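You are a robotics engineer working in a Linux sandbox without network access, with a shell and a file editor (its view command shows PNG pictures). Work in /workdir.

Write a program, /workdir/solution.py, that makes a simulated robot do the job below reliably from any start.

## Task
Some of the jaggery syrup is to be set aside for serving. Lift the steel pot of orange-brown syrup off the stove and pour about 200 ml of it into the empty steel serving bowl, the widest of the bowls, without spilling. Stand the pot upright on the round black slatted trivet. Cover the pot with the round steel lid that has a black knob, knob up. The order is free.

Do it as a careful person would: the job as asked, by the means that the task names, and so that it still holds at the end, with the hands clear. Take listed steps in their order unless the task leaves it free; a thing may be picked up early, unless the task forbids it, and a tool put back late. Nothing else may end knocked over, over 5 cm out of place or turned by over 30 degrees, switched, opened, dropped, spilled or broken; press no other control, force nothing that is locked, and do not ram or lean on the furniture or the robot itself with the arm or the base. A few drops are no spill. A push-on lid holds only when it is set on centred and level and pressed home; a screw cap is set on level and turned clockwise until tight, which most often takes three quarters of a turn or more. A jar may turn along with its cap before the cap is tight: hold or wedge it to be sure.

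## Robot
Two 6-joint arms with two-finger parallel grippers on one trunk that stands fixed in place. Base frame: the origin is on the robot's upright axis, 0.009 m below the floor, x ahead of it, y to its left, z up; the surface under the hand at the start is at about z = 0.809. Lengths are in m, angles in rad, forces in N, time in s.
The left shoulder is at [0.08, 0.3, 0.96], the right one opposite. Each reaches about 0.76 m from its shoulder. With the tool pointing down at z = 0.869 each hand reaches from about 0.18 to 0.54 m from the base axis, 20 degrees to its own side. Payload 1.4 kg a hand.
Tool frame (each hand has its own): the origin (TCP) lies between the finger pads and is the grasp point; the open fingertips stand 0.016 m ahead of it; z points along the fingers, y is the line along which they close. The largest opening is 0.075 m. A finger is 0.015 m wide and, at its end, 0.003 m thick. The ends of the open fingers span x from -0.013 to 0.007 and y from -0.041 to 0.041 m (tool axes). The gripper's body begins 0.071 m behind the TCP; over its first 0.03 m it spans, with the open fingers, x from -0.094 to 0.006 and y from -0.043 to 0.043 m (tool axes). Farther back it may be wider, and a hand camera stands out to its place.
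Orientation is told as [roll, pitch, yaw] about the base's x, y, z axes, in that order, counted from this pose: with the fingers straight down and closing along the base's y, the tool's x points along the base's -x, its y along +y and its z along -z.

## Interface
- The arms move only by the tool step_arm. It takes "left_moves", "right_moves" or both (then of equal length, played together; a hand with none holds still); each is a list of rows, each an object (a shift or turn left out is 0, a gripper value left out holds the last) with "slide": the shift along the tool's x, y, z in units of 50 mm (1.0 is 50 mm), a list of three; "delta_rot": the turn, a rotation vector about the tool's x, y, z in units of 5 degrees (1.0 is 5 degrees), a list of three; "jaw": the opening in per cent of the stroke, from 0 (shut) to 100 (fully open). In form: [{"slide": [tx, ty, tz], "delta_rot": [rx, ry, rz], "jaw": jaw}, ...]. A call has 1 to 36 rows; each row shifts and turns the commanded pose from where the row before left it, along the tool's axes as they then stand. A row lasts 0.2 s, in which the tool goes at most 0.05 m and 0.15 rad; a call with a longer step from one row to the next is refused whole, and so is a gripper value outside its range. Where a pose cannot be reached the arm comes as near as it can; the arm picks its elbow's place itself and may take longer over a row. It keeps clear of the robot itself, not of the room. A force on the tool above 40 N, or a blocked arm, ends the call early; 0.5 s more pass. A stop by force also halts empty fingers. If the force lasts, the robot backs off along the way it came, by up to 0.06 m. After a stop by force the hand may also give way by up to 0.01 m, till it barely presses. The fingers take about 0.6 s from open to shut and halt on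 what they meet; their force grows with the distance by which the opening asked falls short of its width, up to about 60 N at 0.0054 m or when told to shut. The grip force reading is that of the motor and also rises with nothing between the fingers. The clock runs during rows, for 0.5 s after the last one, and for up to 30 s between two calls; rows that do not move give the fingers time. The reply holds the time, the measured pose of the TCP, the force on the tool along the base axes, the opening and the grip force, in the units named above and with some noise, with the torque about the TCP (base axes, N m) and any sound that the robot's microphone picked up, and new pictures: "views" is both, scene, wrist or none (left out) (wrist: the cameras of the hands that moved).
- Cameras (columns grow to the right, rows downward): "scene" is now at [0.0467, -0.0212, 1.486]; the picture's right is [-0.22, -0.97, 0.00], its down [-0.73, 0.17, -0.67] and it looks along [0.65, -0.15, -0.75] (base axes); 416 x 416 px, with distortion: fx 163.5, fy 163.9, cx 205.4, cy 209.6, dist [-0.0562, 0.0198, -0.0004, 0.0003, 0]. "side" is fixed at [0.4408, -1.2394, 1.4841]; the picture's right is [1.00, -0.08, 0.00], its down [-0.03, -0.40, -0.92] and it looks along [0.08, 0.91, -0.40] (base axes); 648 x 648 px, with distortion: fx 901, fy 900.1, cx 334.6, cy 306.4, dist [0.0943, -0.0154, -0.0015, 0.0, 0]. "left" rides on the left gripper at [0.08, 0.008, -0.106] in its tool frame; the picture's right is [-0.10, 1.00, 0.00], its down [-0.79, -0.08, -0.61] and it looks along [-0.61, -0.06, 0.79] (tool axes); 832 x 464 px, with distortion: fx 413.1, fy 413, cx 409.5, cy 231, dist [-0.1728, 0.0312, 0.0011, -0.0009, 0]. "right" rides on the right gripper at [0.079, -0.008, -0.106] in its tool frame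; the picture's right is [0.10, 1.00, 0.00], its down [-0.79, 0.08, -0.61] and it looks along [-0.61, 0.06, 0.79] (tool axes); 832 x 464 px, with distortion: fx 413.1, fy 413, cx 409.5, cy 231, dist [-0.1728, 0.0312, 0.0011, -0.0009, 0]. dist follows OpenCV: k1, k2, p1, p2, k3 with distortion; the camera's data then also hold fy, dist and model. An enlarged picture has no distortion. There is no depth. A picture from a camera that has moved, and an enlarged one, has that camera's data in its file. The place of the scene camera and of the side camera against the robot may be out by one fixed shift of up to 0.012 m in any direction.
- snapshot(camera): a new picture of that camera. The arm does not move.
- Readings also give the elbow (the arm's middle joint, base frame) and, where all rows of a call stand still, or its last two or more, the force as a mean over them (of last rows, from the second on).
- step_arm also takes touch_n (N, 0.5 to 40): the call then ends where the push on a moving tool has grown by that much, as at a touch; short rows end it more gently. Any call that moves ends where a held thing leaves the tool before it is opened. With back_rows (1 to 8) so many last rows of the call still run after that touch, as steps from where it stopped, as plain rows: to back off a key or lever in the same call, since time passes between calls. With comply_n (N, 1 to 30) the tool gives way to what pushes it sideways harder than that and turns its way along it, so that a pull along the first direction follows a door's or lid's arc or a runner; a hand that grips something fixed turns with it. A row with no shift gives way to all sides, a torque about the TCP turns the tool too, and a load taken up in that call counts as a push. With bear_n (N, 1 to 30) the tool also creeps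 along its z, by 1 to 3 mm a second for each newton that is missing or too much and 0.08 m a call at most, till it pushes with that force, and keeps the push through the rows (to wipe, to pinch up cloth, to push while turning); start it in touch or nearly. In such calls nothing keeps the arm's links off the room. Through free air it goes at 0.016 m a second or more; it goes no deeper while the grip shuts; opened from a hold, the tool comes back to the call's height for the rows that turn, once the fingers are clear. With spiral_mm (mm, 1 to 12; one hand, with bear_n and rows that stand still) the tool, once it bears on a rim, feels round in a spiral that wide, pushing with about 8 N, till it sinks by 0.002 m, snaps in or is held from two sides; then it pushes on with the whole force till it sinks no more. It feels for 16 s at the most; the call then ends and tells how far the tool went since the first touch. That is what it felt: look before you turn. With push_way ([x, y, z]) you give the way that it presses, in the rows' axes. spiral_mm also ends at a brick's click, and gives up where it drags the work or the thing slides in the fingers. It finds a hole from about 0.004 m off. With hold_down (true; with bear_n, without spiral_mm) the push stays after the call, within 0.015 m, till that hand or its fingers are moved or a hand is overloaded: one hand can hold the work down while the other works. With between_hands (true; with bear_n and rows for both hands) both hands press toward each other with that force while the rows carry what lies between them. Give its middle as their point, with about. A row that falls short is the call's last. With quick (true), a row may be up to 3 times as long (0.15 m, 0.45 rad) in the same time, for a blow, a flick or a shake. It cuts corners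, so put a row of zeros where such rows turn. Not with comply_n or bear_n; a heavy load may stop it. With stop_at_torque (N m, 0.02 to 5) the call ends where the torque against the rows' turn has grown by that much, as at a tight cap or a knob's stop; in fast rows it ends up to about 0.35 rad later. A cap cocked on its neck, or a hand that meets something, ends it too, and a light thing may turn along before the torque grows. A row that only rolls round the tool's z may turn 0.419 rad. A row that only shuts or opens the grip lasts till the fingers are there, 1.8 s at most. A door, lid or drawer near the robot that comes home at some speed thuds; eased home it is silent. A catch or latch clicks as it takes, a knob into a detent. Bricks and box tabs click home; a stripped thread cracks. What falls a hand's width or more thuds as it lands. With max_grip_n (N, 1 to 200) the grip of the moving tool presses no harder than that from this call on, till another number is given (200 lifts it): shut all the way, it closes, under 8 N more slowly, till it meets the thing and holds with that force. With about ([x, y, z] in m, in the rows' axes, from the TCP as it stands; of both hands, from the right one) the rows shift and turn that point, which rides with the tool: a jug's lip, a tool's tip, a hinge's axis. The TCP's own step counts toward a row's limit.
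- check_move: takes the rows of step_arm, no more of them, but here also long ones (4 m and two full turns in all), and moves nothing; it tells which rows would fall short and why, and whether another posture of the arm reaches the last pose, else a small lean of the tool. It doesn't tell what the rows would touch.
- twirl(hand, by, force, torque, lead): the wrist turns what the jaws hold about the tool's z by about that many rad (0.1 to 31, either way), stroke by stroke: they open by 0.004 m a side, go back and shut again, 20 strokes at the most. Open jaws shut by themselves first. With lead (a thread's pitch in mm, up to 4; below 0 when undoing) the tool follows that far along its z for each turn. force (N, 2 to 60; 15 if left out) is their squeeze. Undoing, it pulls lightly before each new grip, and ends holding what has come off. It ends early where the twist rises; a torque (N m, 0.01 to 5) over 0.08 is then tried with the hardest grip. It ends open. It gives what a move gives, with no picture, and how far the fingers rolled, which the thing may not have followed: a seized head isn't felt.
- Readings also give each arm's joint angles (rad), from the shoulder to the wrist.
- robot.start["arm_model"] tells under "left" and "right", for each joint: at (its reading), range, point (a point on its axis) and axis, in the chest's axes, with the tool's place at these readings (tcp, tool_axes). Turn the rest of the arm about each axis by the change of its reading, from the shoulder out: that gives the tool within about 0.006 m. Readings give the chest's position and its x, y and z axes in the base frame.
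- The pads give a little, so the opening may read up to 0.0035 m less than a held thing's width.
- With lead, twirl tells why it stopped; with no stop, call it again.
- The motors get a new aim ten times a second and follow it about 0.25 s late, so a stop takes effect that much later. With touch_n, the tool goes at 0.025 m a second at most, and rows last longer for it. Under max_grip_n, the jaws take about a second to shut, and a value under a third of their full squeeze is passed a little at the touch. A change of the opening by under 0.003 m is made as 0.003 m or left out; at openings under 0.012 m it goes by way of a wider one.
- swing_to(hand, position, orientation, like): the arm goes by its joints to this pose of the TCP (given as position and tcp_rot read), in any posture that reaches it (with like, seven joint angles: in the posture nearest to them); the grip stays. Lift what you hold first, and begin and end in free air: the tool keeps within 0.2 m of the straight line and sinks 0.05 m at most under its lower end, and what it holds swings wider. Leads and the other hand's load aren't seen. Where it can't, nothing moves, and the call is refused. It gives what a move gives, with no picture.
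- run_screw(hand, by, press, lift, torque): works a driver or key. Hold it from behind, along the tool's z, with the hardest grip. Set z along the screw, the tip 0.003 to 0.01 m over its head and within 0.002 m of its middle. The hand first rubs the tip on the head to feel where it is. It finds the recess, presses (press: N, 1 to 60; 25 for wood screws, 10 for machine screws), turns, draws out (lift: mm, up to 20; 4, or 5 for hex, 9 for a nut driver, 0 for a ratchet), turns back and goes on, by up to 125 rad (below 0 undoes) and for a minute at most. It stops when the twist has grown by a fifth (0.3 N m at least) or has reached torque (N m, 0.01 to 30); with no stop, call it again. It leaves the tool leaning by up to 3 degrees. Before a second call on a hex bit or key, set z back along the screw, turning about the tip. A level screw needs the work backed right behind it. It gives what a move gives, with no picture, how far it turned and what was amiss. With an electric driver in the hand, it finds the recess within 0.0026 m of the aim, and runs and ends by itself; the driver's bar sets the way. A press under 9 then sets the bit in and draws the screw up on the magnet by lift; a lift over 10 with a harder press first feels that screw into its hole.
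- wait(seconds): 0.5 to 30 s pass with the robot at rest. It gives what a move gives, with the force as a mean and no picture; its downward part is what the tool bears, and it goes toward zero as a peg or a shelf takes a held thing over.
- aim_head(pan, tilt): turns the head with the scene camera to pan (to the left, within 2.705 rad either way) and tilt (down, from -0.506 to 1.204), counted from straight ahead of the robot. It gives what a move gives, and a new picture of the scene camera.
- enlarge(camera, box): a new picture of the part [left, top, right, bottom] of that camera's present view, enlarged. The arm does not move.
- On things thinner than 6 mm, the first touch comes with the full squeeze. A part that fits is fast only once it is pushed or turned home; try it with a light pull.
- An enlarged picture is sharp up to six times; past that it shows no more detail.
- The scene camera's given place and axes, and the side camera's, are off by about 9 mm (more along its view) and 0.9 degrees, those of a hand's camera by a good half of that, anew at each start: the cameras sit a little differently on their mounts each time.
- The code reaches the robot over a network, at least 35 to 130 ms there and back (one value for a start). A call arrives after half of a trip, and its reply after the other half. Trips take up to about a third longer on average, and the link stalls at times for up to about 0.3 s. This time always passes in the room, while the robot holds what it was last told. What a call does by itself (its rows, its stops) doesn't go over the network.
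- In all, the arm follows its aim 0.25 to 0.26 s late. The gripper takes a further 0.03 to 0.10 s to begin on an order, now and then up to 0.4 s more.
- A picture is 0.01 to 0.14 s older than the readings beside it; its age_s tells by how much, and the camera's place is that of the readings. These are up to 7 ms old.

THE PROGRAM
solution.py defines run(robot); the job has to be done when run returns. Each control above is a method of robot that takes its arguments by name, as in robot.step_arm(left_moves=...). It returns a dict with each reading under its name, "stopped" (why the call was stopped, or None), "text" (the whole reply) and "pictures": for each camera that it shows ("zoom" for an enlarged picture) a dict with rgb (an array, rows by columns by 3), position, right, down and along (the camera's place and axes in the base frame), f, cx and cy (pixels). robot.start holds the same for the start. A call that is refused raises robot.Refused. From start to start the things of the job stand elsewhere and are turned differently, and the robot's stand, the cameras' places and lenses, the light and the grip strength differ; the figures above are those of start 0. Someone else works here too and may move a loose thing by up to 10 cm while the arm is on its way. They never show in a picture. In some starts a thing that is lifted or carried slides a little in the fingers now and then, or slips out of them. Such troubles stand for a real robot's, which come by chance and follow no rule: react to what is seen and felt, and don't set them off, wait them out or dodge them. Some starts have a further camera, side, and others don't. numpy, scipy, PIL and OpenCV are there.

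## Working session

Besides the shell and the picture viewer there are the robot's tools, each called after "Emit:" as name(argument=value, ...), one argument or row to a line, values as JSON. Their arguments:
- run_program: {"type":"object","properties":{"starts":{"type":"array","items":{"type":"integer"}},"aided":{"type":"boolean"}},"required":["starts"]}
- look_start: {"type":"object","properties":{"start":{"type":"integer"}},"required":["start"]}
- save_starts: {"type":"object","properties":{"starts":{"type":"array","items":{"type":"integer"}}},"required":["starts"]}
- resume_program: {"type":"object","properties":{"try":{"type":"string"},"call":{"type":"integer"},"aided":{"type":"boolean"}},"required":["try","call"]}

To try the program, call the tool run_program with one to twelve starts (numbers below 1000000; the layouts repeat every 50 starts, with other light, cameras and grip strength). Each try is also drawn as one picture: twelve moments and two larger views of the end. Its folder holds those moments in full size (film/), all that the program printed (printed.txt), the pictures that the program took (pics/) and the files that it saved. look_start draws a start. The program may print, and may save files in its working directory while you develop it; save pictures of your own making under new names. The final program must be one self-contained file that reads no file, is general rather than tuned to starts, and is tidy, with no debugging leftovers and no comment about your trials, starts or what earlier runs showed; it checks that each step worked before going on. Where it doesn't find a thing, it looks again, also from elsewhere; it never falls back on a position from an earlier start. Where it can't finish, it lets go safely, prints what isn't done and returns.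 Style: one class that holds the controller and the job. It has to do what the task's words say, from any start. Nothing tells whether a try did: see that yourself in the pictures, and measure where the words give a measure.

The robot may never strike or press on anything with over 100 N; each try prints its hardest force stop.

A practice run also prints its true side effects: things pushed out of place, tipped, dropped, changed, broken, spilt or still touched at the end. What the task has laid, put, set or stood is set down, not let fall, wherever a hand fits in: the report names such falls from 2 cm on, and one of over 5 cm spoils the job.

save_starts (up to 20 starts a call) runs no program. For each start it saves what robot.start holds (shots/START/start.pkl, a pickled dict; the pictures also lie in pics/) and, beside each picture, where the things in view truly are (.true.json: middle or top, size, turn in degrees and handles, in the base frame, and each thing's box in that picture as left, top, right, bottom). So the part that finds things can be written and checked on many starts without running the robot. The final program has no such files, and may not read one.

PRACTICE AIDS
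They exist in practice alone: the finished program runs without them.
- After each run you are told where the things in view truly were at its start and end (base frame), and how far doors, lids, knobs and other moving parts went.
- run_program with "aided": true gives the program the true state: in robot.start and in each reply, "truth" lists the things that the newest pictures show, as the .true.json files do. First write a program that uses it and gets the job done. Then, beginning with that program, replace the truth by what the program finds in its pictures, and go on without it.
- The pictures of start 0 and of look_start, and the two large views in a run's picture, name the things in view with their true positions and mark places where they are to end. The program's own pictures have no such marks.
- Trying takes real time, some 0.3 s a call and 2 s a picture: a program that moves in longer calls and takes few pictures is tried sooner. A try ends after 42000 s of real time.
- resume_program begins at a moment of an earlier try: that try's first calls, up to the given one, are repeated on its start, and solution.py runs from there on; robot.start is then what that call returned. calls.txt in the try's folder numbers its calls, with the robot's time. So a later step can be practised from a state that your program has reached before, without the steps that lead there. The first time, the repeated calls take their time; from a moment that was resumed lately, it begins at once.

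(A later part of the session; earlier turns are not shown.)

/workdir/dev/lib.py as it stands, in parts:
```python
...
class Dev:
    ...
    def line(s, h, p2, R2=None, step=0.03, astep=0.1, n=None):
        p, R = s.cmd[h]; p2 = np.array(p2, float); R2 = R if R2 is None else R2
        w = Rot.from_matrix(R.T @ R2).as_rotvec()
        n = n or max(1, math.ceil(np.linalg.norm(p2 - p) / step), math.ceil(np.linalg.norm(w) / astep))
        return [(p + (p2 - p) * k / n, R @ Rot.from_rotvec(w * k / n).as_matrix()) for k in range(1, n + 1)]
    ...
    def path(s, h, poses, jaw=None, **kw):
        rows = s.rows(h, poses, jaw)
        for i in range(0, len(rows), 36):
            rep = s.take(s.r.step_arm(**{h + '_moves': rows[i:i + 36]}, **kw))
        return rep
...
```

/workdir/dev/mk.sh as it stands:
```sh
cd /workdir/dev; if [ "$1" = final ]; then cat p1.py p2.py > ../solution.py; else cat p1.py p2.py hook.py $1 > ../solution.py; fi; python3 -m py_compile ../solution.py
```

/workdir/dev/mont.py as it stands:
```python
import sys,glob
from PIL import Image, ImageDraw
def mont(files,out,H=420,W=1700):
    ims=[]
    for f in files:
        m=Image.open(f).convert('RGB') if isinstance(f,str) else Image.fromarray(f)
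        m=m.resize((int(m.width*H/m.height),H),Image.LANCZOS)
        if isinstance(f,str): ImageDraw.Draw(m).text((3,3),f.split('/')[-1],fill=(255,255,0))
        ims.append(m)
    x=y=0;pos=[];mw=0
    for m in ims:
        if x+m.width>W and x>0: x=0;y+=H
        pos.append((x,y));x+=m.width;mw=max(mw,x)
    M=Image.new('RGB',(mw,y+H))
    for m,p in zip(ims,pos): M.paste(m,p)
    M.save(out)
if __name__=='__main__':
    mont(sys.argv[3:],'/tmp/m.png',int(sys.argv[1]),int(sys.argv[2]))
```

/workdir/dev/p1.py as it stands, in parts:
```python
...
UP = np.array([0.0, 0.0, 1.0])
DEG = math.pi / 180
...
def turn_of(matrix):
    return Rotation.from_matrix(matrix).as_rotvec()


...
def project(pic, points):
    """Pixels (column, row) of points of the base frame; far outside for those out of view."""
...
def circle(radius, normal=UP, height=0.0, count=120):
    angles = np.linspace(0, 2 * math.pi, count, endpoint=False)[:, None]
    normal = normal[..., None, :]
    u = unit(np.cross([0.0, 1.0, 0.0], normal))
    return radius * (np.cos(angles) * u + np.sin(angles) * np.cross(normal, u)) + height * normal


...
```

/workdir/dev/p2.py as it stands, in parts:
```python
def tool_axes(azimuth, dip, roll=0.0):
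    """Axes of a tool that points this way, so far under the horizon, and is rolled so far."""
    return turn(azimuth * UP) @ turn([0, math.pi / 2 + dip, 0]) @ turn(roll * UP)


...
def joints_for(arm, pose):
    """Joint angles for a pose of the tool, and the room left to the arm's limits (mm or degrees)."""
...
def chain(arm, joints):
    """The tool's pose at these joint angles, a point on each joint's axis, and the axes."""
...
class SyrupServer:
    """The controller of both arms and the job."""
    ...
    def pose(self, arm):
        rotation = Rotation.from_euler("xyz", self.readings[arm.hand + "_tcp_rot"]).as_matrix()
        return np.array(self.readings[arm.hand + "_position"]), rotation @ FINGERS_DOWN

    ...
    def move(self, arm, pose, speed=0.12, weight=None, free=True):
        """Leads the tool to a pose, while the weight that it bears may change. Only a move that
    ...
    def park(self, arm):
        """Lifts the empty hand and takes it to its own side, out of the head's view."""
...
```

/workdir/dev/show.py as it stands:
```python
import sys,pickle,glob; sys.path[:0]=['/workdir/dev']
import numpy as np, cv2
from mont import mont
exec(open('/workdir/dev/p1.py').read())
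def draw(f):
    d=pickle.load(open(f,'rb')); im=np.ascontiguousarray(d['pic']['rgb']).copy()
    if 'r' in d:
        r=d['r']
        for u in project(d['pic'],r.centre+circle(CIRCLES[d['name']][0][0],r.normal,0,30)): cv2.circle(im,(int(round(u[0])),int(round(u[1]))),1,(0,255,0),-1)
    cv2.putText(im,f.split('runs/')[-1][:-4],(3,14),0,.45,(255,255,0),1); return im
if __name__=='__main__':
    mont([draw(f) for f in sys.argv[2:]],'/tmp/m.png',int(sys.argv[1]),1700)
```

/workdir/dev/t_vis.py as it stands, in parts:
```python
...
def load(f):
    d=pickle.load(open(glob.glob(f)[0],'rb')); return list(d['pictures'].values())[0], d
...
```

```bash
cd /workdir; cat > dev/sumr.py <<'E'
import sys,re,glob
for d in sys.argv[1:]:
    L=open(d+'/log.txt').read().split('\n'); print('==',d.split('/')[-1],'|',[l[:22] for l in L if l[:4] in('Done','Not ')])
    ph=''; seen={}; sy=[]; pr=[]; bad=[]
    for l in L:
        if l.startswith('>> ') and l.split()[1] in('survey','take_pot','pour','stand_pot','cover_pot','lift'): ph=l.split()[1][:5]
        m=re.search(r'fit (\w+).*seen ([\d.]+)',l)
        if m: seen.setdefault(ph+':'+m[1],[]).append(float(m[2]))
        m=re.search(r'SYRUP (\w+) tilt ([\d.]+).*W ([\d.]+)',l)
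        if m and m[2]!='0.0': sy.append(f'{float(m[2]):.0f}:{m[1][:3]}')
        if l.startswith('XX') or '!!' in l or 'offset None' in l: bad.append(l[:90])
        m=re.search(r'PROBE \w+ \[(\S+) (\S+) (\S+)\].*gap 0.00(\d+)',l)
        if m: pr.append(f'{m[1]},{m[3]}/{m[4]}')
    print('   syrup',' '.join(sy)); print('   probe',' '.join(pr))
    print('   seen',' '.join(f'{k}={min(v):.2f}' for k,v in seen.items() if min(v)<.7))
    if bad: print('   BAD',len(bad),bad[0])
E
python3 dev/sumr.py runs/020_*; sed -n '/>> stand_pot/,$p' runs/020_start20/log.txt | cut -c1-185 | head -32
```

```text
== 020_start13 | ['Done: about 214 ml are']
   syrup 26:Non 28:Non 30:Non 32:41 34:72 36:110 37:136 38:152 38:164 38:172 39:178 39:190 40:198 38:214
   probe -6,89/3 2,92/33 -13,71/33 -15,60/33 -35,76/33 -18,58/33 -17,56/3 -18,87/3 -39,93/26 7,94/26
   seen take_:pot=0.56 stand:trivet=0.37 cover:lid=0.60 lift:lid=0.61
== 020_start17 | ['Done: about 218 ml are']
   syrup 27:Non 29:Non 31:Non 33:53 35:97 36:137 37:152 38:167 38:167 38:174 39:179 39:183 40:195 40:205 38:218
   probe -0,86/26 -19,61/26 -43,87/26 -30,70/26 -19,64/26 -32,70/26 -19,65/26 -16,70/26 -17,71/26 5,89/26
   seen take_:pot=0.48 lift:pot=0.68 stand:trivet=0.44 cover:lid=0.60 lift:lid=0.62
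== 020_start2 | ['Done: about 205 ml are']
   syrup 25:Non 27:Non 29:Non 31:Non 32:38 34:83 36:132 37:149 37:171 38:174 38:167 38:178 39:198 37:205
   probe -5,85/3 -16,83/3 -18,86/3 -28,75/3 -38,96/3 -34,95/3 -8,87/26 -33,75/26 -30,62/26 -1,90/26
   seen take_:pot=0.38 stand:trivet=0.42 cover:lid=0.69 lift:lid=0.57
== 020_start20 | []
   syrup 30:Non 32:54 34:103 35:127 36:141 37:147 38:159 38:169 38:171 39:188 39:193 40:193 40:205 38:220
   probe -6,90/25 12,98/28 -39,86/28 -20,81/28 -42,92/28 -4,86/28 -16,69/28 -22,54/28 12,99/25 24,104/25 -11,87/25 -5,86/25
   seen take_:pot=0.18 lift:pot=0.64 lift:bowl=0.69 stand:trivet=0.32
   BAD 35    !! 113 step_arm None ["left hand out of reach, approached as far as the arm can: row 13
== 020_start23 | ['Done: about 212 ml are']
   syrup 29:Non 31:48 33:85 34:110 36:126 36:139 37:152 38:179 38:172 39:183 39:190 39:191 40:200 38:212
   probe -2,85/28 -48,74/3 -19,89/3 -30,75/3 -44,101/32 -18,63/3 -20,60/3 -30,66/28 -30,70/28 0,94/28 0,86/28 -2,81/28
   seen take_:pot=0.50 stand:trivet=0.36 cover:lid=0.29 lift:lid=0.34
   BAD 5    !! 114 step_arm None ["left hand out of reach, approached as far as the arm can: row 10
== 020_start7 | ['Done: about 214 ml are']
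   syrup 26:Non 28:Non 30:Non 32:44 34:86 36:129 36:146 37:156 38:172 38:190 38:186 39:195 39:193 40:197 38:214
   probe -4,88/29 -17,78/31 -10,74/31 -23,62/31 -17,65/31 -38,84/31 -14,70/31 -8,79/26 -30,81/26 -22,65/26 -24,87/26
   seen take_:pot=0.48 stand:trivet=0.34 cover:lid=0.58 lift:lid=0.69
== 020_start8 | ['Done: about 205 ml are']
   syrup 24:Non 26:Non 28:Non 30:Non 32:23 34:89 36:121 37:139 38:157 38:162 39:176 39:172 39:184 40:198 38:205
   probe -1,89/27 1,85/32 -18,65/35 -19,70/35 -18,86/35 -16,67/38 10,87/27 7,89/27 -41,86/27 10,90/27 9,91/27
   seen take_:pot=0.52 lift:pot=0.55 lift:bowl=0.56 stand:trivet=0.15 cover:lid=0.66
== 020_start9 | ['Done: about 220 ml are']
   syrup 26:Non 28:Non 30:25 32:48 34:68 36:116 37:156 37:166 38:169 38:174 39:188 39:195 39:191 40:195 40:202 39:220
   probe -3,85/29 -14,82/29 -13,83/29 -16,68/29 -30,73/29 -16,71/29 -9,72/29 -27,86/29 -30,78/29 4,82/29
   seen take_:pot=0.39 stand:trivet=0.59 cover:lid=0.66 lift:lid=0.69
>> stand_pot # 97 []
>> carry_over # 97 [-0.4818330560339035]
    #98 mv l t126.9 to [0.464 0.098 1.064] room -5 err [-0 -2 -11] dq [0.2 -0.1 0.3 2.3 -0.1 0] s [-1 1 -1 -1 -1 -1] W 3.9 F [-2.8, 0.2, -3.7] gap 0.0025
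  #99 fit pot [0.5409 0.0455 1.0471] d [-0 -0 0] n [-10.2 5.2] lean 11.5 seen 0.92 TRUE [0.562, 0.043, 1.015] tilt 12 yaw -91.0 [0.954, 1.075]
PROBE track [24 18 104] n [-0.03 1 -0.01] seen 0.31 gap 0.0025 force 58.7 TRUE [0.562, 0.043, 1.015] tilt 12 yaw -91.0 [0.954, 1.075]
  #102 fit trivet [0.4281 -0.2761 0.7162] d [42 -34 -87] n [0.2 -0.1] lean 0.2 seen 0.92 TRUE [0.311, -0.012, 0.798] tilt 0 yaw -19.0 [0.791, 0.806]
  #103 fit trivet [0.2978 -0.0158 0.8013] d [2 -2 -2] n [0.8 0.1] lean 0.8 seen 0.99 TRUE [0.311, -0.012, 0.798] tilt 0 yaw -19.0 [0.791, 0.806]
>> carry_over # 103 [np.float64(-0.4886921905584123)]
    #104 mv l t133.9 to [0.222 0.035 1.064] room -20 err [-2 -22 -33] dq [0 0.3 -0.5 18.3 -2 -0.2] s [1 1 1 -1 1 -1] W 3.2 F [2.0, 2.8, -1.5] gap 0.0025
    #105 mv l t136.1 to [0.222 0.035 1.064] room -20 err [-2 -16 -31] dq [0.1 -0.6 0.3 17.2 -1.3 -0.1] s [1 0 1 -1 1 0] W 2.8 F [1.7, 2.1, -5.5] gap 0.0025
    #106 mv l t138.3 to [0.222 0.035 1.064] room -20 err [-1 -17 -34] dq [-0.1 0.3 0.1 17.3 -1.3 0.1] s [0 1 -1 -1 1 0] W 2.8 F [0.9, 2.8, -4.0] gap 0.0025
  #107 fit pot [0.2954 -0.0438 1.0238] d [-0 -5 9] n [-16.7 -12] lean 20.8 seen 0.94 TRUE [0.319, -0.032, 0.993] tilt 21 yaw -93.0 [0.912, 1.073]
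PROBE track [-11 12 87] n [-0.02 0.99 -0.13] seen 0.22 gap 0.0025 force 58.7 TRUE [0.319, -0.032, 0.993] tilt 21 yaw -93.0 [0.912, 1.073]
  #109 fit trivet [0.2965 -0.0154 0.8013] d [-1 0 -0] n [0.8 0.1] lean 0.8 seen 0.32 TRUE [0.311, -0.012, 0.798] tilt 0 yaw -19.0 [0.791, 0.806]
    #110 mv l t142.7 to [0.219 0.04 0.924] room -4 err [-1 -2 -3] dq [0.1 0 -0.1 1.4 -0.8 0.3] s [1 1 1 1 1 1] W 4.1 F [0.8, 1.3, 0.1] gap 0.0025
  #111 fit pot [0.2988 -0.0119 0.9072] d [2 7 7] n [-0.2 -1.3] lean 1.4 seen 0.94 TRUE [0.313, -0.007, 0.872] tilt 2 yaw -91.0 [0.832, 0.913]
PROBE track [-5 11 86] n [-0.05 0.99 -0.13] seen 0.25 gap 0.0025 force 58.9 TRUE [0.313, -0.007, 0.872] tilt 2 yaw -91.0 [0.832, 0.913]
>> set_down # 112 []
   !! 113 step_arm None ["left hand out of reach, approached as far as the arm can: row 13 (row 13: the arm would meet the robot's body; short by 0.003 m and 0.017 rad)"]
    #113 mv l t146.5 to [0.217 0.034 0.89] room -16 err [-0 7 8] dq [0.4 -5.6 0 8.6 3.2 2.7] s [1 1 -1 -1 1 1] W 4.1 F [-8.1, 10.2, 30.6] gap 0.0025
    #114 mv l t152.9 to [0.217 0.034 0.884] room -18 err [0 7 13] dq [0.4 -7.9 0.2 10.9 3.4 4.1] s [-1 1 -1 -1 -1 -1] W 0.0 F [-6.2, 6.3, 23.1] gap 0.0025
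>> withdraw # 114 ['pot']
    #117 mv l t158.3 to [0.172 0.067 0.911] room -8 err [-3 -4 26] dq [0.5 -3.6 -0.2 -8.8 3 -4] s [1 -1 -1 1 1 1] W 0.0 F [2.6, -0.8, -2.5] gap 0.0375
>> park # 117 []
   !! 118 step_arm None ["left hand out of reach, approached as far as the arm can: row 3 (row 3: the arm would meet the robot's body; short by 0.003 m and 0.0 rad)"]
    #118 mv l t159.5 to [0.141 0.075 1] room -15 err [19 -4 -40] dq [-5.1 -4.3 27.5 -101.5 -1.7 -77.5] s [1 1 -1 1 0 1] W 0.0 F [1.8, -0.8, -3.3] gap 0.0375
  #121 fit pot [0.2856 0.0064 0.8778] d [2 -4 3] n [0.2 -0] lean 0.2 seen 0.99 TRUE [0.299, 0.01, 0.843] tilt 0 yaw -85.0 [0.806, 0.88]
XX stand_pot RuntimeError('the pot does not stand well on the trivet')
>> park # 121 []
>> stand_pot # 122 []
>> take_pot # 122 []
  #124 fit pot [0.2856 0.0064 0.8778] d [2 -4 1] n [0.2 0] lean 0.2 seen 1.00 TRUE [0.299, 0.01, 0.843] tilt 0 yaw -85.0 [0.806, 0.88]
```

View /workdir/runs/020_start20/film.png

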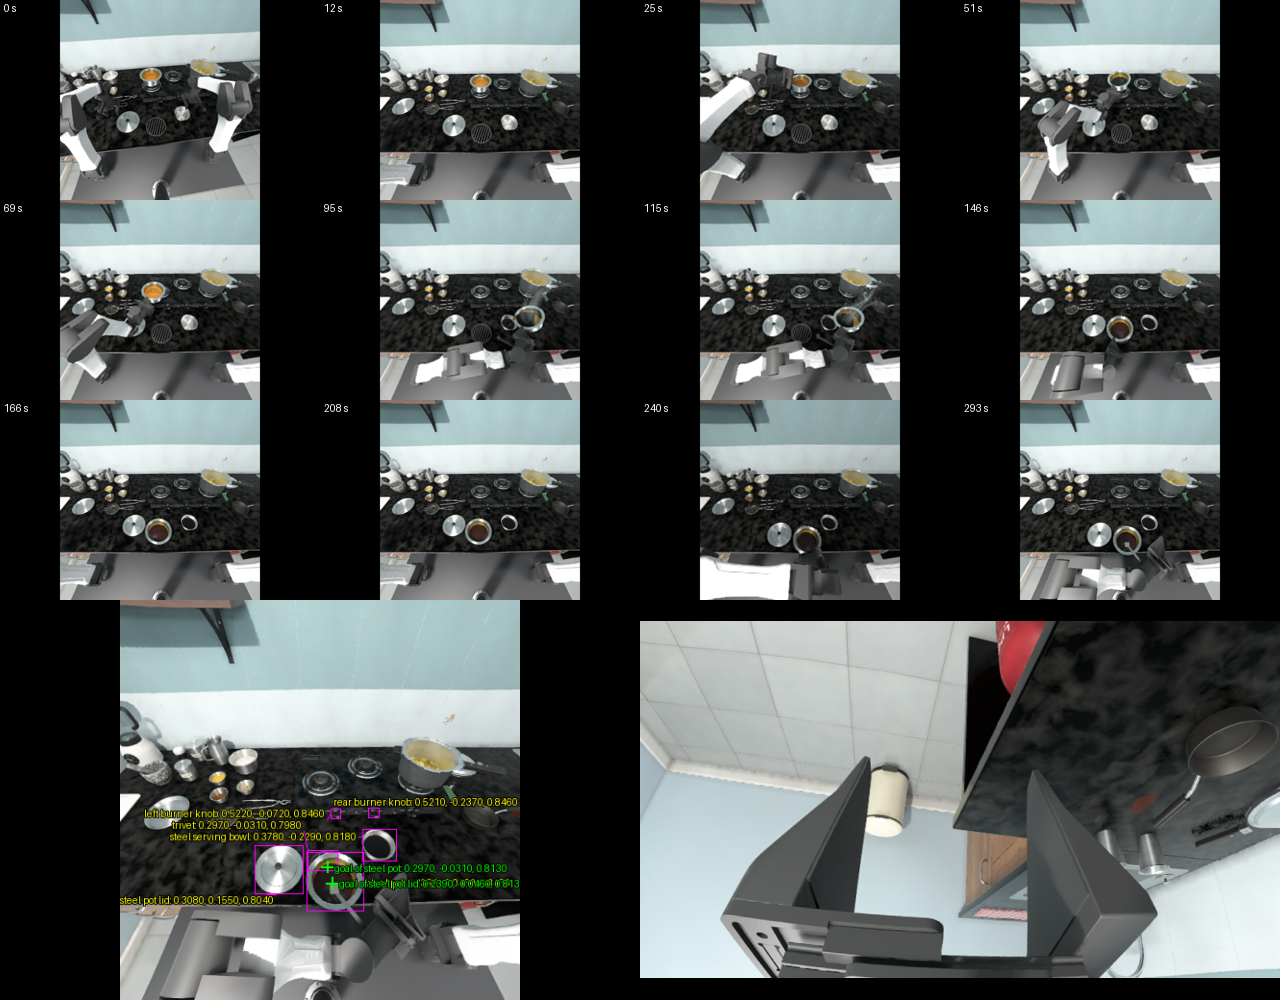

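```bash
cd /workdir && python3 - <<'E'
import re
for s in (8,13,20,23):
    last=None; out=[]; on=False
    for l in open(f'runs/020_start{s}/log.txt'):
        if l.startswith('>> lift'): on=True
        if l.startswith('>> withdraw'): break
        if l.startswith('>>') and on: out.append(l.split()[1][:5])
        m=re.search(r'mv l t([\d.]+).*room (\S+).* W (\S+) F .*gap 0.00(\d+)',l)
        if m and on and (m[4]!=last or int(m[2])<3 or out[-1][0]!='t'): out.append(f't{float(m[1]):.0f}:g{m[4]},r{m[2]},W{m[3]}'); last=m[4]
    print(s,' '.join(out))
E
sed -n '/>> set_down/,$p' runs/020_start23/log.txt | cut -c1-175 | sed -n '1,9p;21,50p'
```

```text
8 lift t44:g3,r27,W8.5 t46:g32,r26,W8.4 t51:g35,r20,W8.4 carry t53:g35,r5,W8.3 carry t58:g35,r25,W8.6 t61:g38,r9,W8.6 t65:g35,r12,W8.5 t67:g3,r17,W8.7 t75:g27,r18,W7.8 tip_b carry t100:g27,r27,W5.8 stand carry t106:g27,r12,W6.0 carry t112:g27,r6,W6.6 set_d t125:g27,r1,W6.1 t128:g27,r-0,W0.0
13 lift t44:g3,r24,W8.5 t46:g33,r14,W8.4 carry t53:g33,r-3,W8.1 t55:g33,r-3,W8.1 t57:g33,r-3,W8.0 carry t59:g33,r-1,W8.0 t68:g33,r1,W8.2 t72:g3,r12,W7.6 tip_b carry t103:g3,r10,W5.3 stand carry t111:g3,r1,W5.6 carry t117:g26,r-3,W5.5 set_d t125:g26,r-5,W5.4 t129:g26,r-7,W0.0
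20 lift t46:g28,r27,W8.5 t53:g28,r-1,W8.5 t54:g28,r-1,W8.5 t57:g28,r-1,W8.4 t59:g28,r-1,W8.3 t60:g28,r-1,W8.4 t63:g28,r-1,W8.3 t64:g28,r-1,W8.4 t66:g28,r-1,W8.4 carry t69:g28,r-8,W8.4 t71:g28,r-8,W8.5 t73:g28,r-8,W8.2 carry t76:g28,r-7,W8.1 t84:g28,r-1,W7.2 t98:g25,r5,W4.9 tip_b carry t120:g25,r6,W3.4 t125:g25,r-1,W3.9 stand carry t127:g25,r-5,W3.9 carry t134:g25,r-20,W3.2 t136:g25,r-20,W2.8 t138:g25,r-20,W2.8 t143:g25,r-4,W4.1 set_d t146:g25,r-16,W4.1 t153:g25,r-18,W0.0
23 lift t45:g3,r28,W8.5 carry t55:g3,r-4,W8.4 t56:g3,r-4,W8.4 t58:g3,r-4,W8.2 carry t61:g3,r-3,W8.3 t67:g3,r1,W6.8 t69:g3,r1,W7.2 t70:g32,r1,W7.4 t75:g3,r3,W7.7 t80:g32,r2,W7.4 t82:g3,r2,W7.5 t92:g28,r9,W6.0 tip_b t115:g28,r2,W4.5 carry t117:g28,r-1,W4.7 stand carry t126:g28,r-0,W5.8 carry t133:g28,r-21,W6.0 t136:g28,r-21,W5.8 t138:g28,r-21,W4.6 t142:g28,r-3,W5.0 t145:g28,r-1,W5.1 t146:g28,r-1,W5.9 set_d t150:g28,r-14,W5.9 t156:g28,r-17,W0.0
>> set_down # 113 []
   !! 114 step_arm None ["left hand out of reach, approached as far as the arm can: row 10 (row 10: the arm would meet the robot's body; short by 0.004 m and 0.017 rad)"]
    #114 mv l t149.6 to [0.247 0.094 0.885] room -14 err [-1 6 7] dq [0.2 -6.3 0.1 9.4 2.1 2.1] s [1 1 -1 -1 1 -1] W 5.9 F [-5.6, 5.7, 18.7] gap 0.0028
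    #115 mv l t155.6 to [0.247 0.094 0.879] room -17 err [-1 4 11] dq [0.3 -9.2 0.4 12.2 1.6 3.4] s [-1 1 -1 -1 -1 -1] W 0.0 F [-6.9, 2.4, 20.6] gap 0.0028
>> withdraw # 115 ['pot']
    #118 mv l t161.5 to [0.199 0.113 0.911] room -9 err [-0 -3 24] dq [0 -2.8 1.8 -15.6 2.9 -9.5] s [1 -1 -1 1 1 1] W 0.0 F [1.2, -1.4, -2.4] gap 0.0377
>> park # 118 []
   !! 119 step_arm None ["left hand out of reach, approached as far as the arm can: row 4 (row 4: the arm would meet the robot's body; short by 0.021 m and 0.017 rad)"]
    #119 mv l t162.9 to [0.17 0.118 1] room -13 err [17 4 -33] dq [-5 -15.2 15.5 -55.6 0.2 -54.4] s [1 1 -1 1 -1 1] W 0.0 F [1.6, 1.5, -0.5] gap 0.0377
  #134 fit lid [0.3531 0.3673 0.7955] d [0 -1 0] n [-0 -0.1] lean 0.1 seen 0.75 TRUE [0.355, 0.36, 0.806] tilt 0 yaw -40.0 [0.793, 0.82]
>> lift # 134 []
    #135 mv l t188.4 to [0.352 0.361 0.829] room 25 err [-6 -2 -3] dq [0.1 0.5 -0.9 2.9 0.1 0.2] s [1 -1 -1 1 1 -1] W 1.7 F [0.9, 0.8, -3.1] gap 0.0246
    #136 mv l t190.2 to [0.352 0.361 0.835] room 25 err [-1 0 -3] dq [0 0.6 -0 -0.1 0.2 0.2] s [0 -1 1 -1 -1 -1] W 1.8 F [2.0, -0.1, -2.9] gap 0.0246
    #137 mv l t193.0 to [0.333 0.356 0.953] room 41 err [-7 -1 -1] dq [0.1 0.4 -0.8 2.7 0.4 0.1] s [0 -1 -1 1 -1 -1] W 2.4 F [-0.7, 0.3, -3.5] gap 0.0246
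  #138 fit lid [0.3217 0.3592 0.9289] d [-4 -3 5] n [1.1 -1.1] lean 1.5 seen 0.52 TRUE [0.326, 0.354, 0.934] tilt 0 yaw -40.0 [0.92, 0.948]
    #139 mv l t194.9 to [0.337 0.359 0.947] room 42 err [8 3 8] dq [0.2 -0.7 -0.3 -1.7 0.6 0.1] s [-1 1 -1 -1 -1 -1] W 1.5 F [-3.8, -2.2, -4.1] gap 0.0246
  #140 fit lid [0.3456 0.3676 0.9258] d [4 2 -7] n [-3.5 -0.2] lean 3.5 seen 0.68 TRUE [0.346, 0.36, 0.937] tilt 3 yaw -40.0 [0.916, 0.958]
    #141 mv l t196.9 to [0.333 0.357 0.954] room 43 err [-6 -4 -3] dq [-0 0 0.1 1.4 -0.5 1] s [1 1 -1 1 1 1] W 1.3 F [0.0, 1.0, -3.1] gap 0.0246
  #142 fit lid [0.3264 0.3604 0.9224] d [-1 1 0] n [1.3 1.5] lean 2.0 seen 0.70 TRUE [0.328, 0.353, 0.934] tilt 2 yaw -39.0 [0.917, 0.951]
    #143 mv l t201.0 to [0.31 0.252 0.954] room 37 err [-3 2 -3] dq [-0.1 -0 0.5 0.4 0.3 -0.3] s [1 -1 1 1 -1 -1] W 1.6 F [-0.1, 0.8, -2.3] gap 0.0246
  #144 fit lid [0.3066 0.2623 0.9224] d [2 4 1] n [0.9 -0.4] lean 1.0 seen 0.79 TRUE [0.309, 0.254, 0.933] tilt 1 yaw -90.0 [0.918, 0.949]
  #145 fit pot [0.3383 0.0863 0.8798] d [0 0 -0] n [0.1 -0.1] lean 0.1 seen 0.90 TRUE [0.342, 0.078, 0.845] tilt 0 yaw -84.0 [0.808, 0.882]
    #146 mv l t205.6 to [0.338 0.078 0.948] room 47 err [4 -6 5] dq [-0.1 -0 -0.5 -1.1 -0.8 -0] s [1 1 -1 -1 1 1] W 1.5 F [-2.2, 3.9, -1.0] gap 0.0246
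  #147 fit lid [0.3448 0.0867 0.9228] d [2 6 -2] n [-1.9 -0.1] lean 1.9 seen 0.68 TRUE [0.348, 0.078, 0.934] tilt 2 yaw -91.0 [0.918, 0.95]
    #148 mv l t207.6 to [0.336 0.072 0.927] room 52 err [1 -1 1] dq [0.4 -0.3 0.3 -0.6 0.7 0.4] s [1 1 1 -1 -1 1] W 1.2 F [2.7, -0.9, 2.1] gap 0.0246
  #149 fit lid [0.3381 0.086 0.8938] d [-1 1 -4] n [-4.1 2.3] lean 4.7 seen 0.52 TRUE [0.343, 0.078, 0.908] tilt 0 yaw -90.0 [0.894, 0.923]
    #150 mv l t209.7 to [0.338 0.071 0.931] room 46 err [-3 4 -1] dq [-0.1 0.1 -0.2 1.4 -0 -0.6] s [-1 1 -1 1 -1 -1] W 1.0 F [-4.2, 4.1, -2.8] gap 0.0246
    #151 mv l t211.1 to [0.338 0.071 0.931] room 46 err [2 -2 1] dq [0.1 0.1 -0.1 -0.6 0 0.6] s [0 0 1 -1 0 1] W 1.0 F [1.3, -0.9, 0.0] gap 0.0246
    #152 mv l t212.3 to [0.338 0.071 0.931] room 46 err [-3 3 -2] dq [-0.1 0 0.3 0.6 -0.1 -0.1] s [-1 -1 1 1 -1 -1] W 1.1 F [2.0, -0.7, 0.8] gap 0.0246
  #153 fit lid [0.3343 0.0872 0.8984] d [-1 -2 4] n [1.3 -3.8] lean 4.0 seen 0.47 TRUE [0.339, 0.079, 0.91] tilt 5 yaw -91.0 [0.886, 0.935]
  #153 fit lid [0.3343 0.0871 0.8986] d [-1 -2 4] n [1.3 -3.8] lean 4.0 seen 0.47 TRUE [0.339, 0.079, 0.91] tilt 5 yaw -91.0 [0.886, 0.935]
  #153 fit lid [0.3361 0.0886 0.8819] d [4 -3 -12] n [8.2 -4.9] lean 9.6 seen 0.34 TRUE [0.339, 0.079, 0.91] tilt 5 yaw -91.0 [0.886, 0.935]
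  #153 fit lid [0.3328 0.097 0.8536] d [4 3 -41] n [19.7 -17.5] lean 26.9 seen 0.41 TRUE [0.339, 0.079, 0.91] tilt 5 yaw -91.0 [0.886, 0.935]
  #153 fit lid [0.3395 0.0875 0.8758] d [2 0 -20] n [-3.5 4.5] lean 5.7 seen 0.42 TRUE [0.339, 0.079, 0.91] tilt 5 yaw -91.0 [0.886, 0.935]
XX cover_pot RuntimeError('the lid is not to be seen in the hand')
>> cover_pot # 153 []
    #154 mv l t217.3 to [0.308 0.241 0.959] room 32 err [0 1 -2] dq [-0.1 0.6 -0.2 0.2 0.2 -0.4] s [-1 -1 1 1 -1 -1] W 1.0 F [6.4, 0.0, 1.6] gap 0.0246
  #155 fit lid [0.3068 0.2504 0.9292] d [-2 -7 6] n [4.4 -1.2] lean 4.6 seen 0.75 TRUE [0.309, 0.242, 0.941] tilt 5 yaw -91.0 [0.918, 0.963]
    #156 mv l t219.4 to [0.308 0.248 0.953] room 37 err [3 -0 1] dq [0.1 -0 -0 -0.7 -0 -0.3] s [-1 -1 1 -1 -1 -1] W 0.9 F [2.8, -2.4, 0.2] gap 0.0246
```

```bash
cd /workdir && sed -n '/>> lift/,/>> carry_over/p' runs/020_start20/log.txt | grep -v PROBE | cut -c1-170 | head -12; python3 dev/show.py 400 runs/020_start23/f149_lid.pkl runs/020_start23/f134_lid.pkl $(ls runs/020_start8/f*_trivet.pkl | tail -1) $(ls runs/020_start9/f*_bowl.pkl | tail -3 | head -1)
```

```text
>> lift # 28 []
    #30 mv l t45.5 to [0.588 0.03 1.036] room 27 err [2 1 4] dq [-0.2 0.2 -0.2 -1.1 0.2 -0.4] s [-1 -1 -1 1 -1 -1] W 8.5 F [-4.8, 3.1, -10.5] gap 0.0028
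    #31 mv l t48.5 to [0.573 0.038 1.044] room 6 err [-0 -2 -3] dq [0.3 0.1 -0.1 0.8 0.1 -0.4] s [1 1 1 -1 -1 -1] W 8.7 F [0.4, 0.8, -3.7] gap 0.0028
    #32 mv l t50.3 to [0.551 0.049 1.064] room 7 err [1 -1 -2] dq [0 0.3 -0.2 0.3 0.1 -0.2] s [1 -1 1 1 1 1] W 8.6 F [5.7, -3.4, -11.2] gap 0.0028
  #33 fit pot [0.6299 0.0009 1.0484] d [12 -7 -10] n [-8.4 4.6] lean 9.5 seen 0.87 TRUE [0.651, -0.002, 1.016] tilt 10 yaw -91.0 [0.958, 1.073]
    #35 mv l t52.7 to [0.54 0.056 1.068] room -1 err [1 -2 -16] dq [0.1 0.3 0.2 2.8 -0.1 0.2] s [1 1 1 -1 0 -1] W 8.5 F [-2.6, 3.2, -4.8] gap 0.0028
    #36 mv l t54.5 to [0.54 0.056 1.068] room -1 err [3 -1 -9] dq [-0.1 -0 -0.3 2.9 -0.1 0] s [0 -1 -1 -1 1 -1] W 8.5 F [-1.1, 0.8, -9.6] gap 0.0028
  #37 fit pot [0.6205 0.0057 1.0476] d [0 -2 -0] n [-10 5] lean 11.2 seen 0.83 TRUE [0.642, 0.002, 1.016] tilt 12 yaw -92.0 [0.955, 1.077]
    #39 mv l t56.9 to [0.539 0.058 1.068] room -1 err [2 -0 -12] dq [-0.1 -0.1 0.1 3.2 -0 0.1] s [-1 -1 1 -1 0 -1] W 8.4 F [3.5, -3.7, -9.5] gap 0.0028
    #40 mv l t58.6 to [0.539 0.058 1.068] room -1 err [2 -1 -13] dq [0 0 0.1 3 -0.1 -0.1] s [0 1 0 -1 1 -1] W 8.3 F [-3.0, 2.0, -6.5] gap 0.0028
    #41 mv l t60.5 to [0.539 0.058 1.068] room -1 err [2 -2 -12] dq [0 -0 -0.1 3.2 -0 0] s [0 1 -1 -1 1 0] W 8.4 F [-4.1, 3.7, -7.4] gap 0.0028
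  #42 fit pot [0.6191 0.0065 1.0457] d [-0 -0 1] n [-9.9 4.8] lean 11.1 seen 0.83 TRUE [0.64, 0.003, 1.014] tilt 12 yaw -92.0 [0.953, 1.074]
```

View /tmp/m.png

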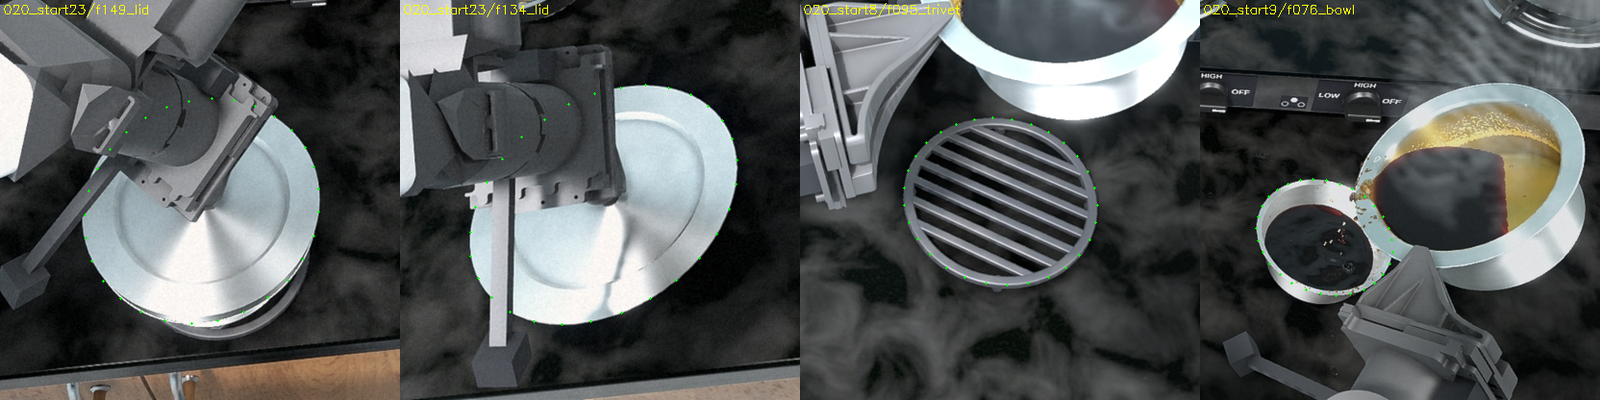

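```bash
cd /workdir && python3 - <<'E'
import sys, pickle; sys.path.insert(0, '/workdir/dev')
exec(open('/workdir/dev/p1.py').read() + open('/workdir/dev/p2.py').read())
st = pickle.load(open('shots/0/start.pkl', 'rb')); S = SyrupServer(SimpleNamespace(start=st)); p, R = S.pose(S.arms[1]); pic = st['pictures']['side']
im = cv2.resize(np.clip(pic['rgb'].astype(float) * 2.2, 0, 255).astype(np.uint8), None, fx=3, fy=3, interpolation=cv2.INTER_CUBIC)
for x in np.arange(-.1, .17, .02):
    for z in np.arange(-.2, .03, .02):
        u = (project(pic, p + R @ [x, 0, z]) * 3 + 1).astype(int); cv2.circle(im, tuple(map(int, u)), 4 if abs(x) < 1e-6 or abs(z) < 1e-6 else 2, (0, 255, 0), -1)
for x in (.10, .12, .14, .16):
    u = (project(pic, np.array([[x, -.5, .885], [x, .5, .885]])) * 3 + 1).astype(int); cv2.line(im, tuple(map(int, u[0])), tuple(map(int, u[1])), (255, 0, 0), 1)
cv2.imwrite('/tmp/m.png', im[750:1600, :1100, ::-1])
E
```

```text
(no output)
```

View /tmp/m.png

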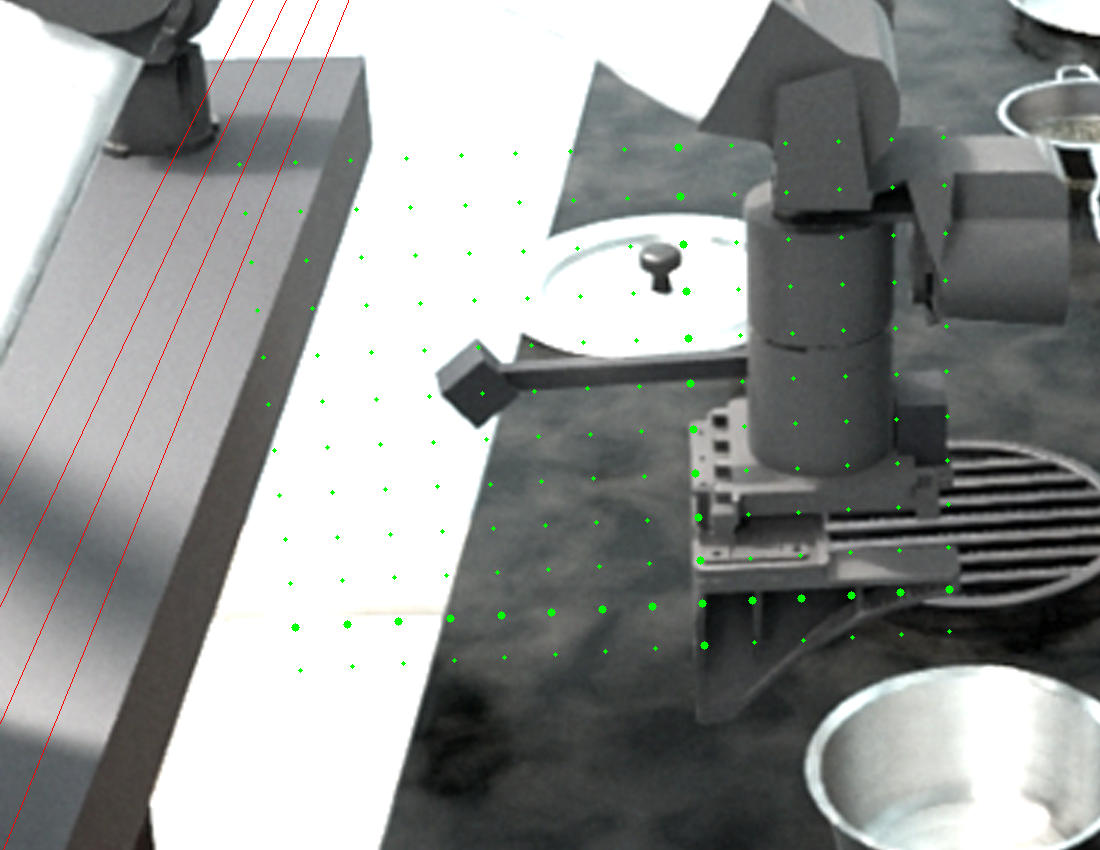

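```bash
cd /workdir && cat > dev/exp_body.py <<'E'

def _exp(self):
    import re
    arm = self.arm; self.park(self.arms[1])
    self.move(arm, (np.array([.42, .2, 1.1]), tool_axes(-.4, .6)), .2)
    out = []
    for az in (-100, -85, -70, -40, -20, 0):
        self.move(arm, (np.array([.36, -.02 if az < -50 else .03, 1.08]), tool_axes(az * DEG, .3, math.pi / 2)), .2)
        for x in (.24, .28, .32, .36, .40, .44):
            for dip in (6, 16):
                rot = tool_axes(az * DEG, dip * DEG, math.pi / 2); top = np.array([x, -.04, .99]); a = arm.aim
                rows = [{"slide": ((top - a[0]) @ a[1] / .05).tolist(), "delta_rot": (turn_of(a[1].T @ rot) / (5 * DEG)).tolist()}] + [{"slide": (-.005 * UP @ rot / .05).tolist()}] * 34
                t = self.robot.r.check_move(left_moves=rows)['text']
                out.append((az, x, dip, t))
    pickle.dump(out, open('body.pkl', 'wb'))
SyrupServer.run = _exp
E
sh dev/mk.sh exp_body.py
```

```text
(no output)
```

Emit:
run_program(
  starts=[20],
  aided=true,
)

```text
start 20: the program ran to its end; ended at 30 s after 81 calls; force stops 0; side effects: none; picture: runs/021_start20/film.png
truly, at the start (base frame, m): steel pot middle [0.671, -0.012, 0.973], turned -90.0 degrees; steel serving bowl middle [0.378, -0.229, 0.818], turned 147.0 degrees; trivet middle [0.311, -0.012, 0.798], turned -19.0 degrees; steel pot lid middle [0.382, 0.208, 0.804], turned -90.0 degrees; rear burner knob middle [0.521, -0.237, 0.846], turned to 0.0 degrees (shut 0.0, open 170.0); wire strainer middle [0.515, 0.35, 0.815], turned -87.0 degrees; right burner knob middle [0.521, -0.402, 0.846], turned to 0.0 degrees (shut 0.0, open 170.0); pot tongs middle [0.616, 0.255, 0.796], turned -82.0 degrees; tongs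 arm middle [0.635, 0.243, 0.798], turned to 9.0 degrees (shut 0.0, open 32.0); left burner knob middle [0.522, -0.072, 0.846], turned to 0.0 degrees (shut 0.0, open 170.0); pan support middle [0.671, -0.462, 0.915], turned -90.0 degrees; burner head middle [0.671, -0.462, 0.908], turned -90.0 degrees; small steel bowl middle [0.717, 0.373, 0.81], turned -90.0 degrees; small steel bowl middle [0.662, 0.493, 0.81], turned -90.0 degrees; pressure cooker middle [0.647, -0.521, 0.994], turned -112.0 degrees; pan support middle [0.776, -0.238, 0.915], turned -90.0 degrees
truly, at the end (base frame, m): steel pot middle [0.671, -0.012, 0.973], turned -90.0 degrees; steel serving bowl middle [0.378, -0.229, 0.818], turned 147.0 degrees; trivet middle [0.311, -0.012, 0.798], turned -19.0 degrees; steel pot lid middle [0.382, 0.208, 0.804], turned -90.0 degrees; left burner knob middle [0.522, -0.072, 0.846], turned to 0.0 degrees (shut 0.0, open 170.0); pan support middle [0.672, -0.015, 0.915], turned -90.0 degrees; rear burner knob middle [0.521, -0.237, 0.846], turned to 0.0 degrees (shut 0.0, open 170.0); pot tongs middle [0.616, 0.255, 0.796], turned -82.0 degrees; tongs arm middle [0.635, 0.243, 0.798], turned to 9.0 degrees (shut 0.0, open 32.0)
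truly, parts that move: rear burner knob turns from 0 (shut) to 170 (open) degrees: 0 at the start, 0 to 0 on the way, 0 at the end; right burner knob turns from 0 (shut) to 170 (open) degrees: 0 at the start, 0 to 0 on the way, 0 at the end; tongs arm turns from 0 (shut) to 32 (open) degrees: 9 at the start, 9 to 9 on the way, 9 at the end; left burner knob turns from 0 (shut) to 170 (open) degrees: 0 at the start, 0 to 0 on the way, 0 at the end
```

```bash
cd /workdir && python3 - <<'E'
import sys, pickle, re
exec(open('/workdir/dev/p1.py').read() + open('/workdir/dev/p2.py').read())
np.set_printoptions(precision=3, suppress=True)
st = pickle.load(open('shots/0/start.pkl', 'rb')); arm = SyrupServer(SimpleNamespace(start=st)).arm
D = pickle.load(open('runs/021_start20/body.pkl', 'rb')); print(D[40][3][:500])
for az, x, dip, t in D:
    m = re.search(r'row (\d+): the arm would meet the robot.s body', t)
    if m and int(m[1]) > 1:
        pose = np.array([x, -.04, .99 - .005 * (int(m[1]) - 1.5)]), tool_axes(az * DEG, dip * DEG, math.pi / 2); q = joints_for(arm, pose)[0]; P = chain(arm, q)[1]
        if q[3] > -1.54: print(az, x, dip, f'tcp z {pose[0][2]:.3f} pitch', P[3][::2], 'wrist', P[4][::2], np.round(q[3:] / DEG))
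E
```

```text
left hand would fall short: row 22, 23, 24, 25, 26, 27, 28, 29, 30, 31, 32, 33, 34, 35 (row 22: joint 4 at its end (1 is at the shoulder); short by 0.007 m and 0.017 rad; no clear posture reaches the last pose from here; it does with the tool turned by [0.332, 0.401, 0.0] rad about the base axes)
-100 0.24 16 tcp z 0.902 pitch [0.179 0.98 ] wrist [0.225 0.948] [ -57.   40. -110.]
-85 0.24 16 tcp z 0.902 pitch [0.144 0.971] wrist [0.183 0.948] [-71.  63. -99.]
-70 0.24 16 tcp z 0.902 pitch [0.117 0.969] wrist [0.144 0.948] [-74.  88. -91.]
-70 0.28 16 tcp z 0.892 pitch [0.147 0.959] wrist [0.184 0.938] [-75.  79. -93.]
-40 0.24 6 tcp z 0.912 pitch [0.078 0.941] wrist [0.085 0.93 ] [-85. 134. -84.]
-40 0.24 16 tcp z 0.902 pitch [0.082 0.976] wrist [0.089 0.948] [-60. 132. -75.]
-40 0.28 6 tcp z 0.907 pitch [0.108 0.934] wrist [0.125 0.925] [-87. 126. -86.]
-40 0.28 16 tcp z 0.897 pitch [0.112 0.968] wrist [0.129 0.943] [-64. 124. -79.]
-40 0.32 16 tcp z 0.838 pitch [0.143 0.906] wrist [0.169 0.883] [-80. 117. -82.]
-40 0.36 16 tcp z 0.833 pitch [0.175 0.9  ] wrist [0.209 0.878] [-79. 110. -84.]
-20 0.24 6 tcp z 0.912 pitch [0.067 0.95 ] wrist [0.069 0.93 ] [-66. 158. -75.]
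-20 0.24 16 tcp z 0.902 pitch [0.072 0.993] wrist [0.075 0.948] [-33. 153. -56.]
-20 0.28 6 tcp z 0.872 pitch [0.098 0.906] wrist [0.109 0.89 ] [-79. 151. -79.]
-20 0.28 16 tcp z 0.853 pitch [0.104 0.936] wrist [0.115 0.898] [-53. 147. -64.]
-20 0.32 6 tcp z 0.872 pitch [0.13  0.903] wrist [0.149 0.89 ] [-80. 144. -82.]
-20 0.32 16 tcp z 0.843 pitch [0.136 0.921] wrist [0.155 0.888] [-59. 141. -69.]
-20 0.36 6 tcp z 0.872 pitch [0.162 0.901] wrist [0.189 0.89 ] [-79. 138. -83.]
-20 0.36 16 tcp z 0.828 pitch [0.169 0.902] wrist [0.195 0.873] [-63. 135. -73.]
-20 0.4 6 tcp z 0.863 pitch [0.195 0.89 ] wrist [0.229 0.88 ] [-79. 132. -85.]
0 0.24 6 tcp z 0.907 pitch [0.073 0.995] wrist [0.074 0.925] [ 12. 174. -20.]
0 0.24 16 tcp z 0.897 pitch [0.079 1.016] wrist [0.08  0.943] [ 27. 164. -11.]
0 0.28 6 tcp z 0.872 pitch [0.106 0.934] wrist [0.114 0.89 ] [-37. 170. -54.]
0 0.28 16 tcp z 0.853 pitch [0.114 0.964] wrist [0.12  0.898] [ -3. 162. -30.]
0 0.32 6 tcp z 0.867 pitch [0.138 0.915] wrist [0.154 0.885] [-53. 165. -67.]
0 0.32 16 tcp z 0.843 pitch [0.148 0.944] wrist [0.16  0.888] [-20. 158. -43.]
0 0.36 6 tcp z 0.863 pitch [0.171 0.902] wrist [0.194 0.88 ] [-60. 160. -73.]
0 0.4 6 tcp z 0.843 pitch [0.205 0.878] wrist [0.234 0.86 ] [-64. 155. -77.]
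```

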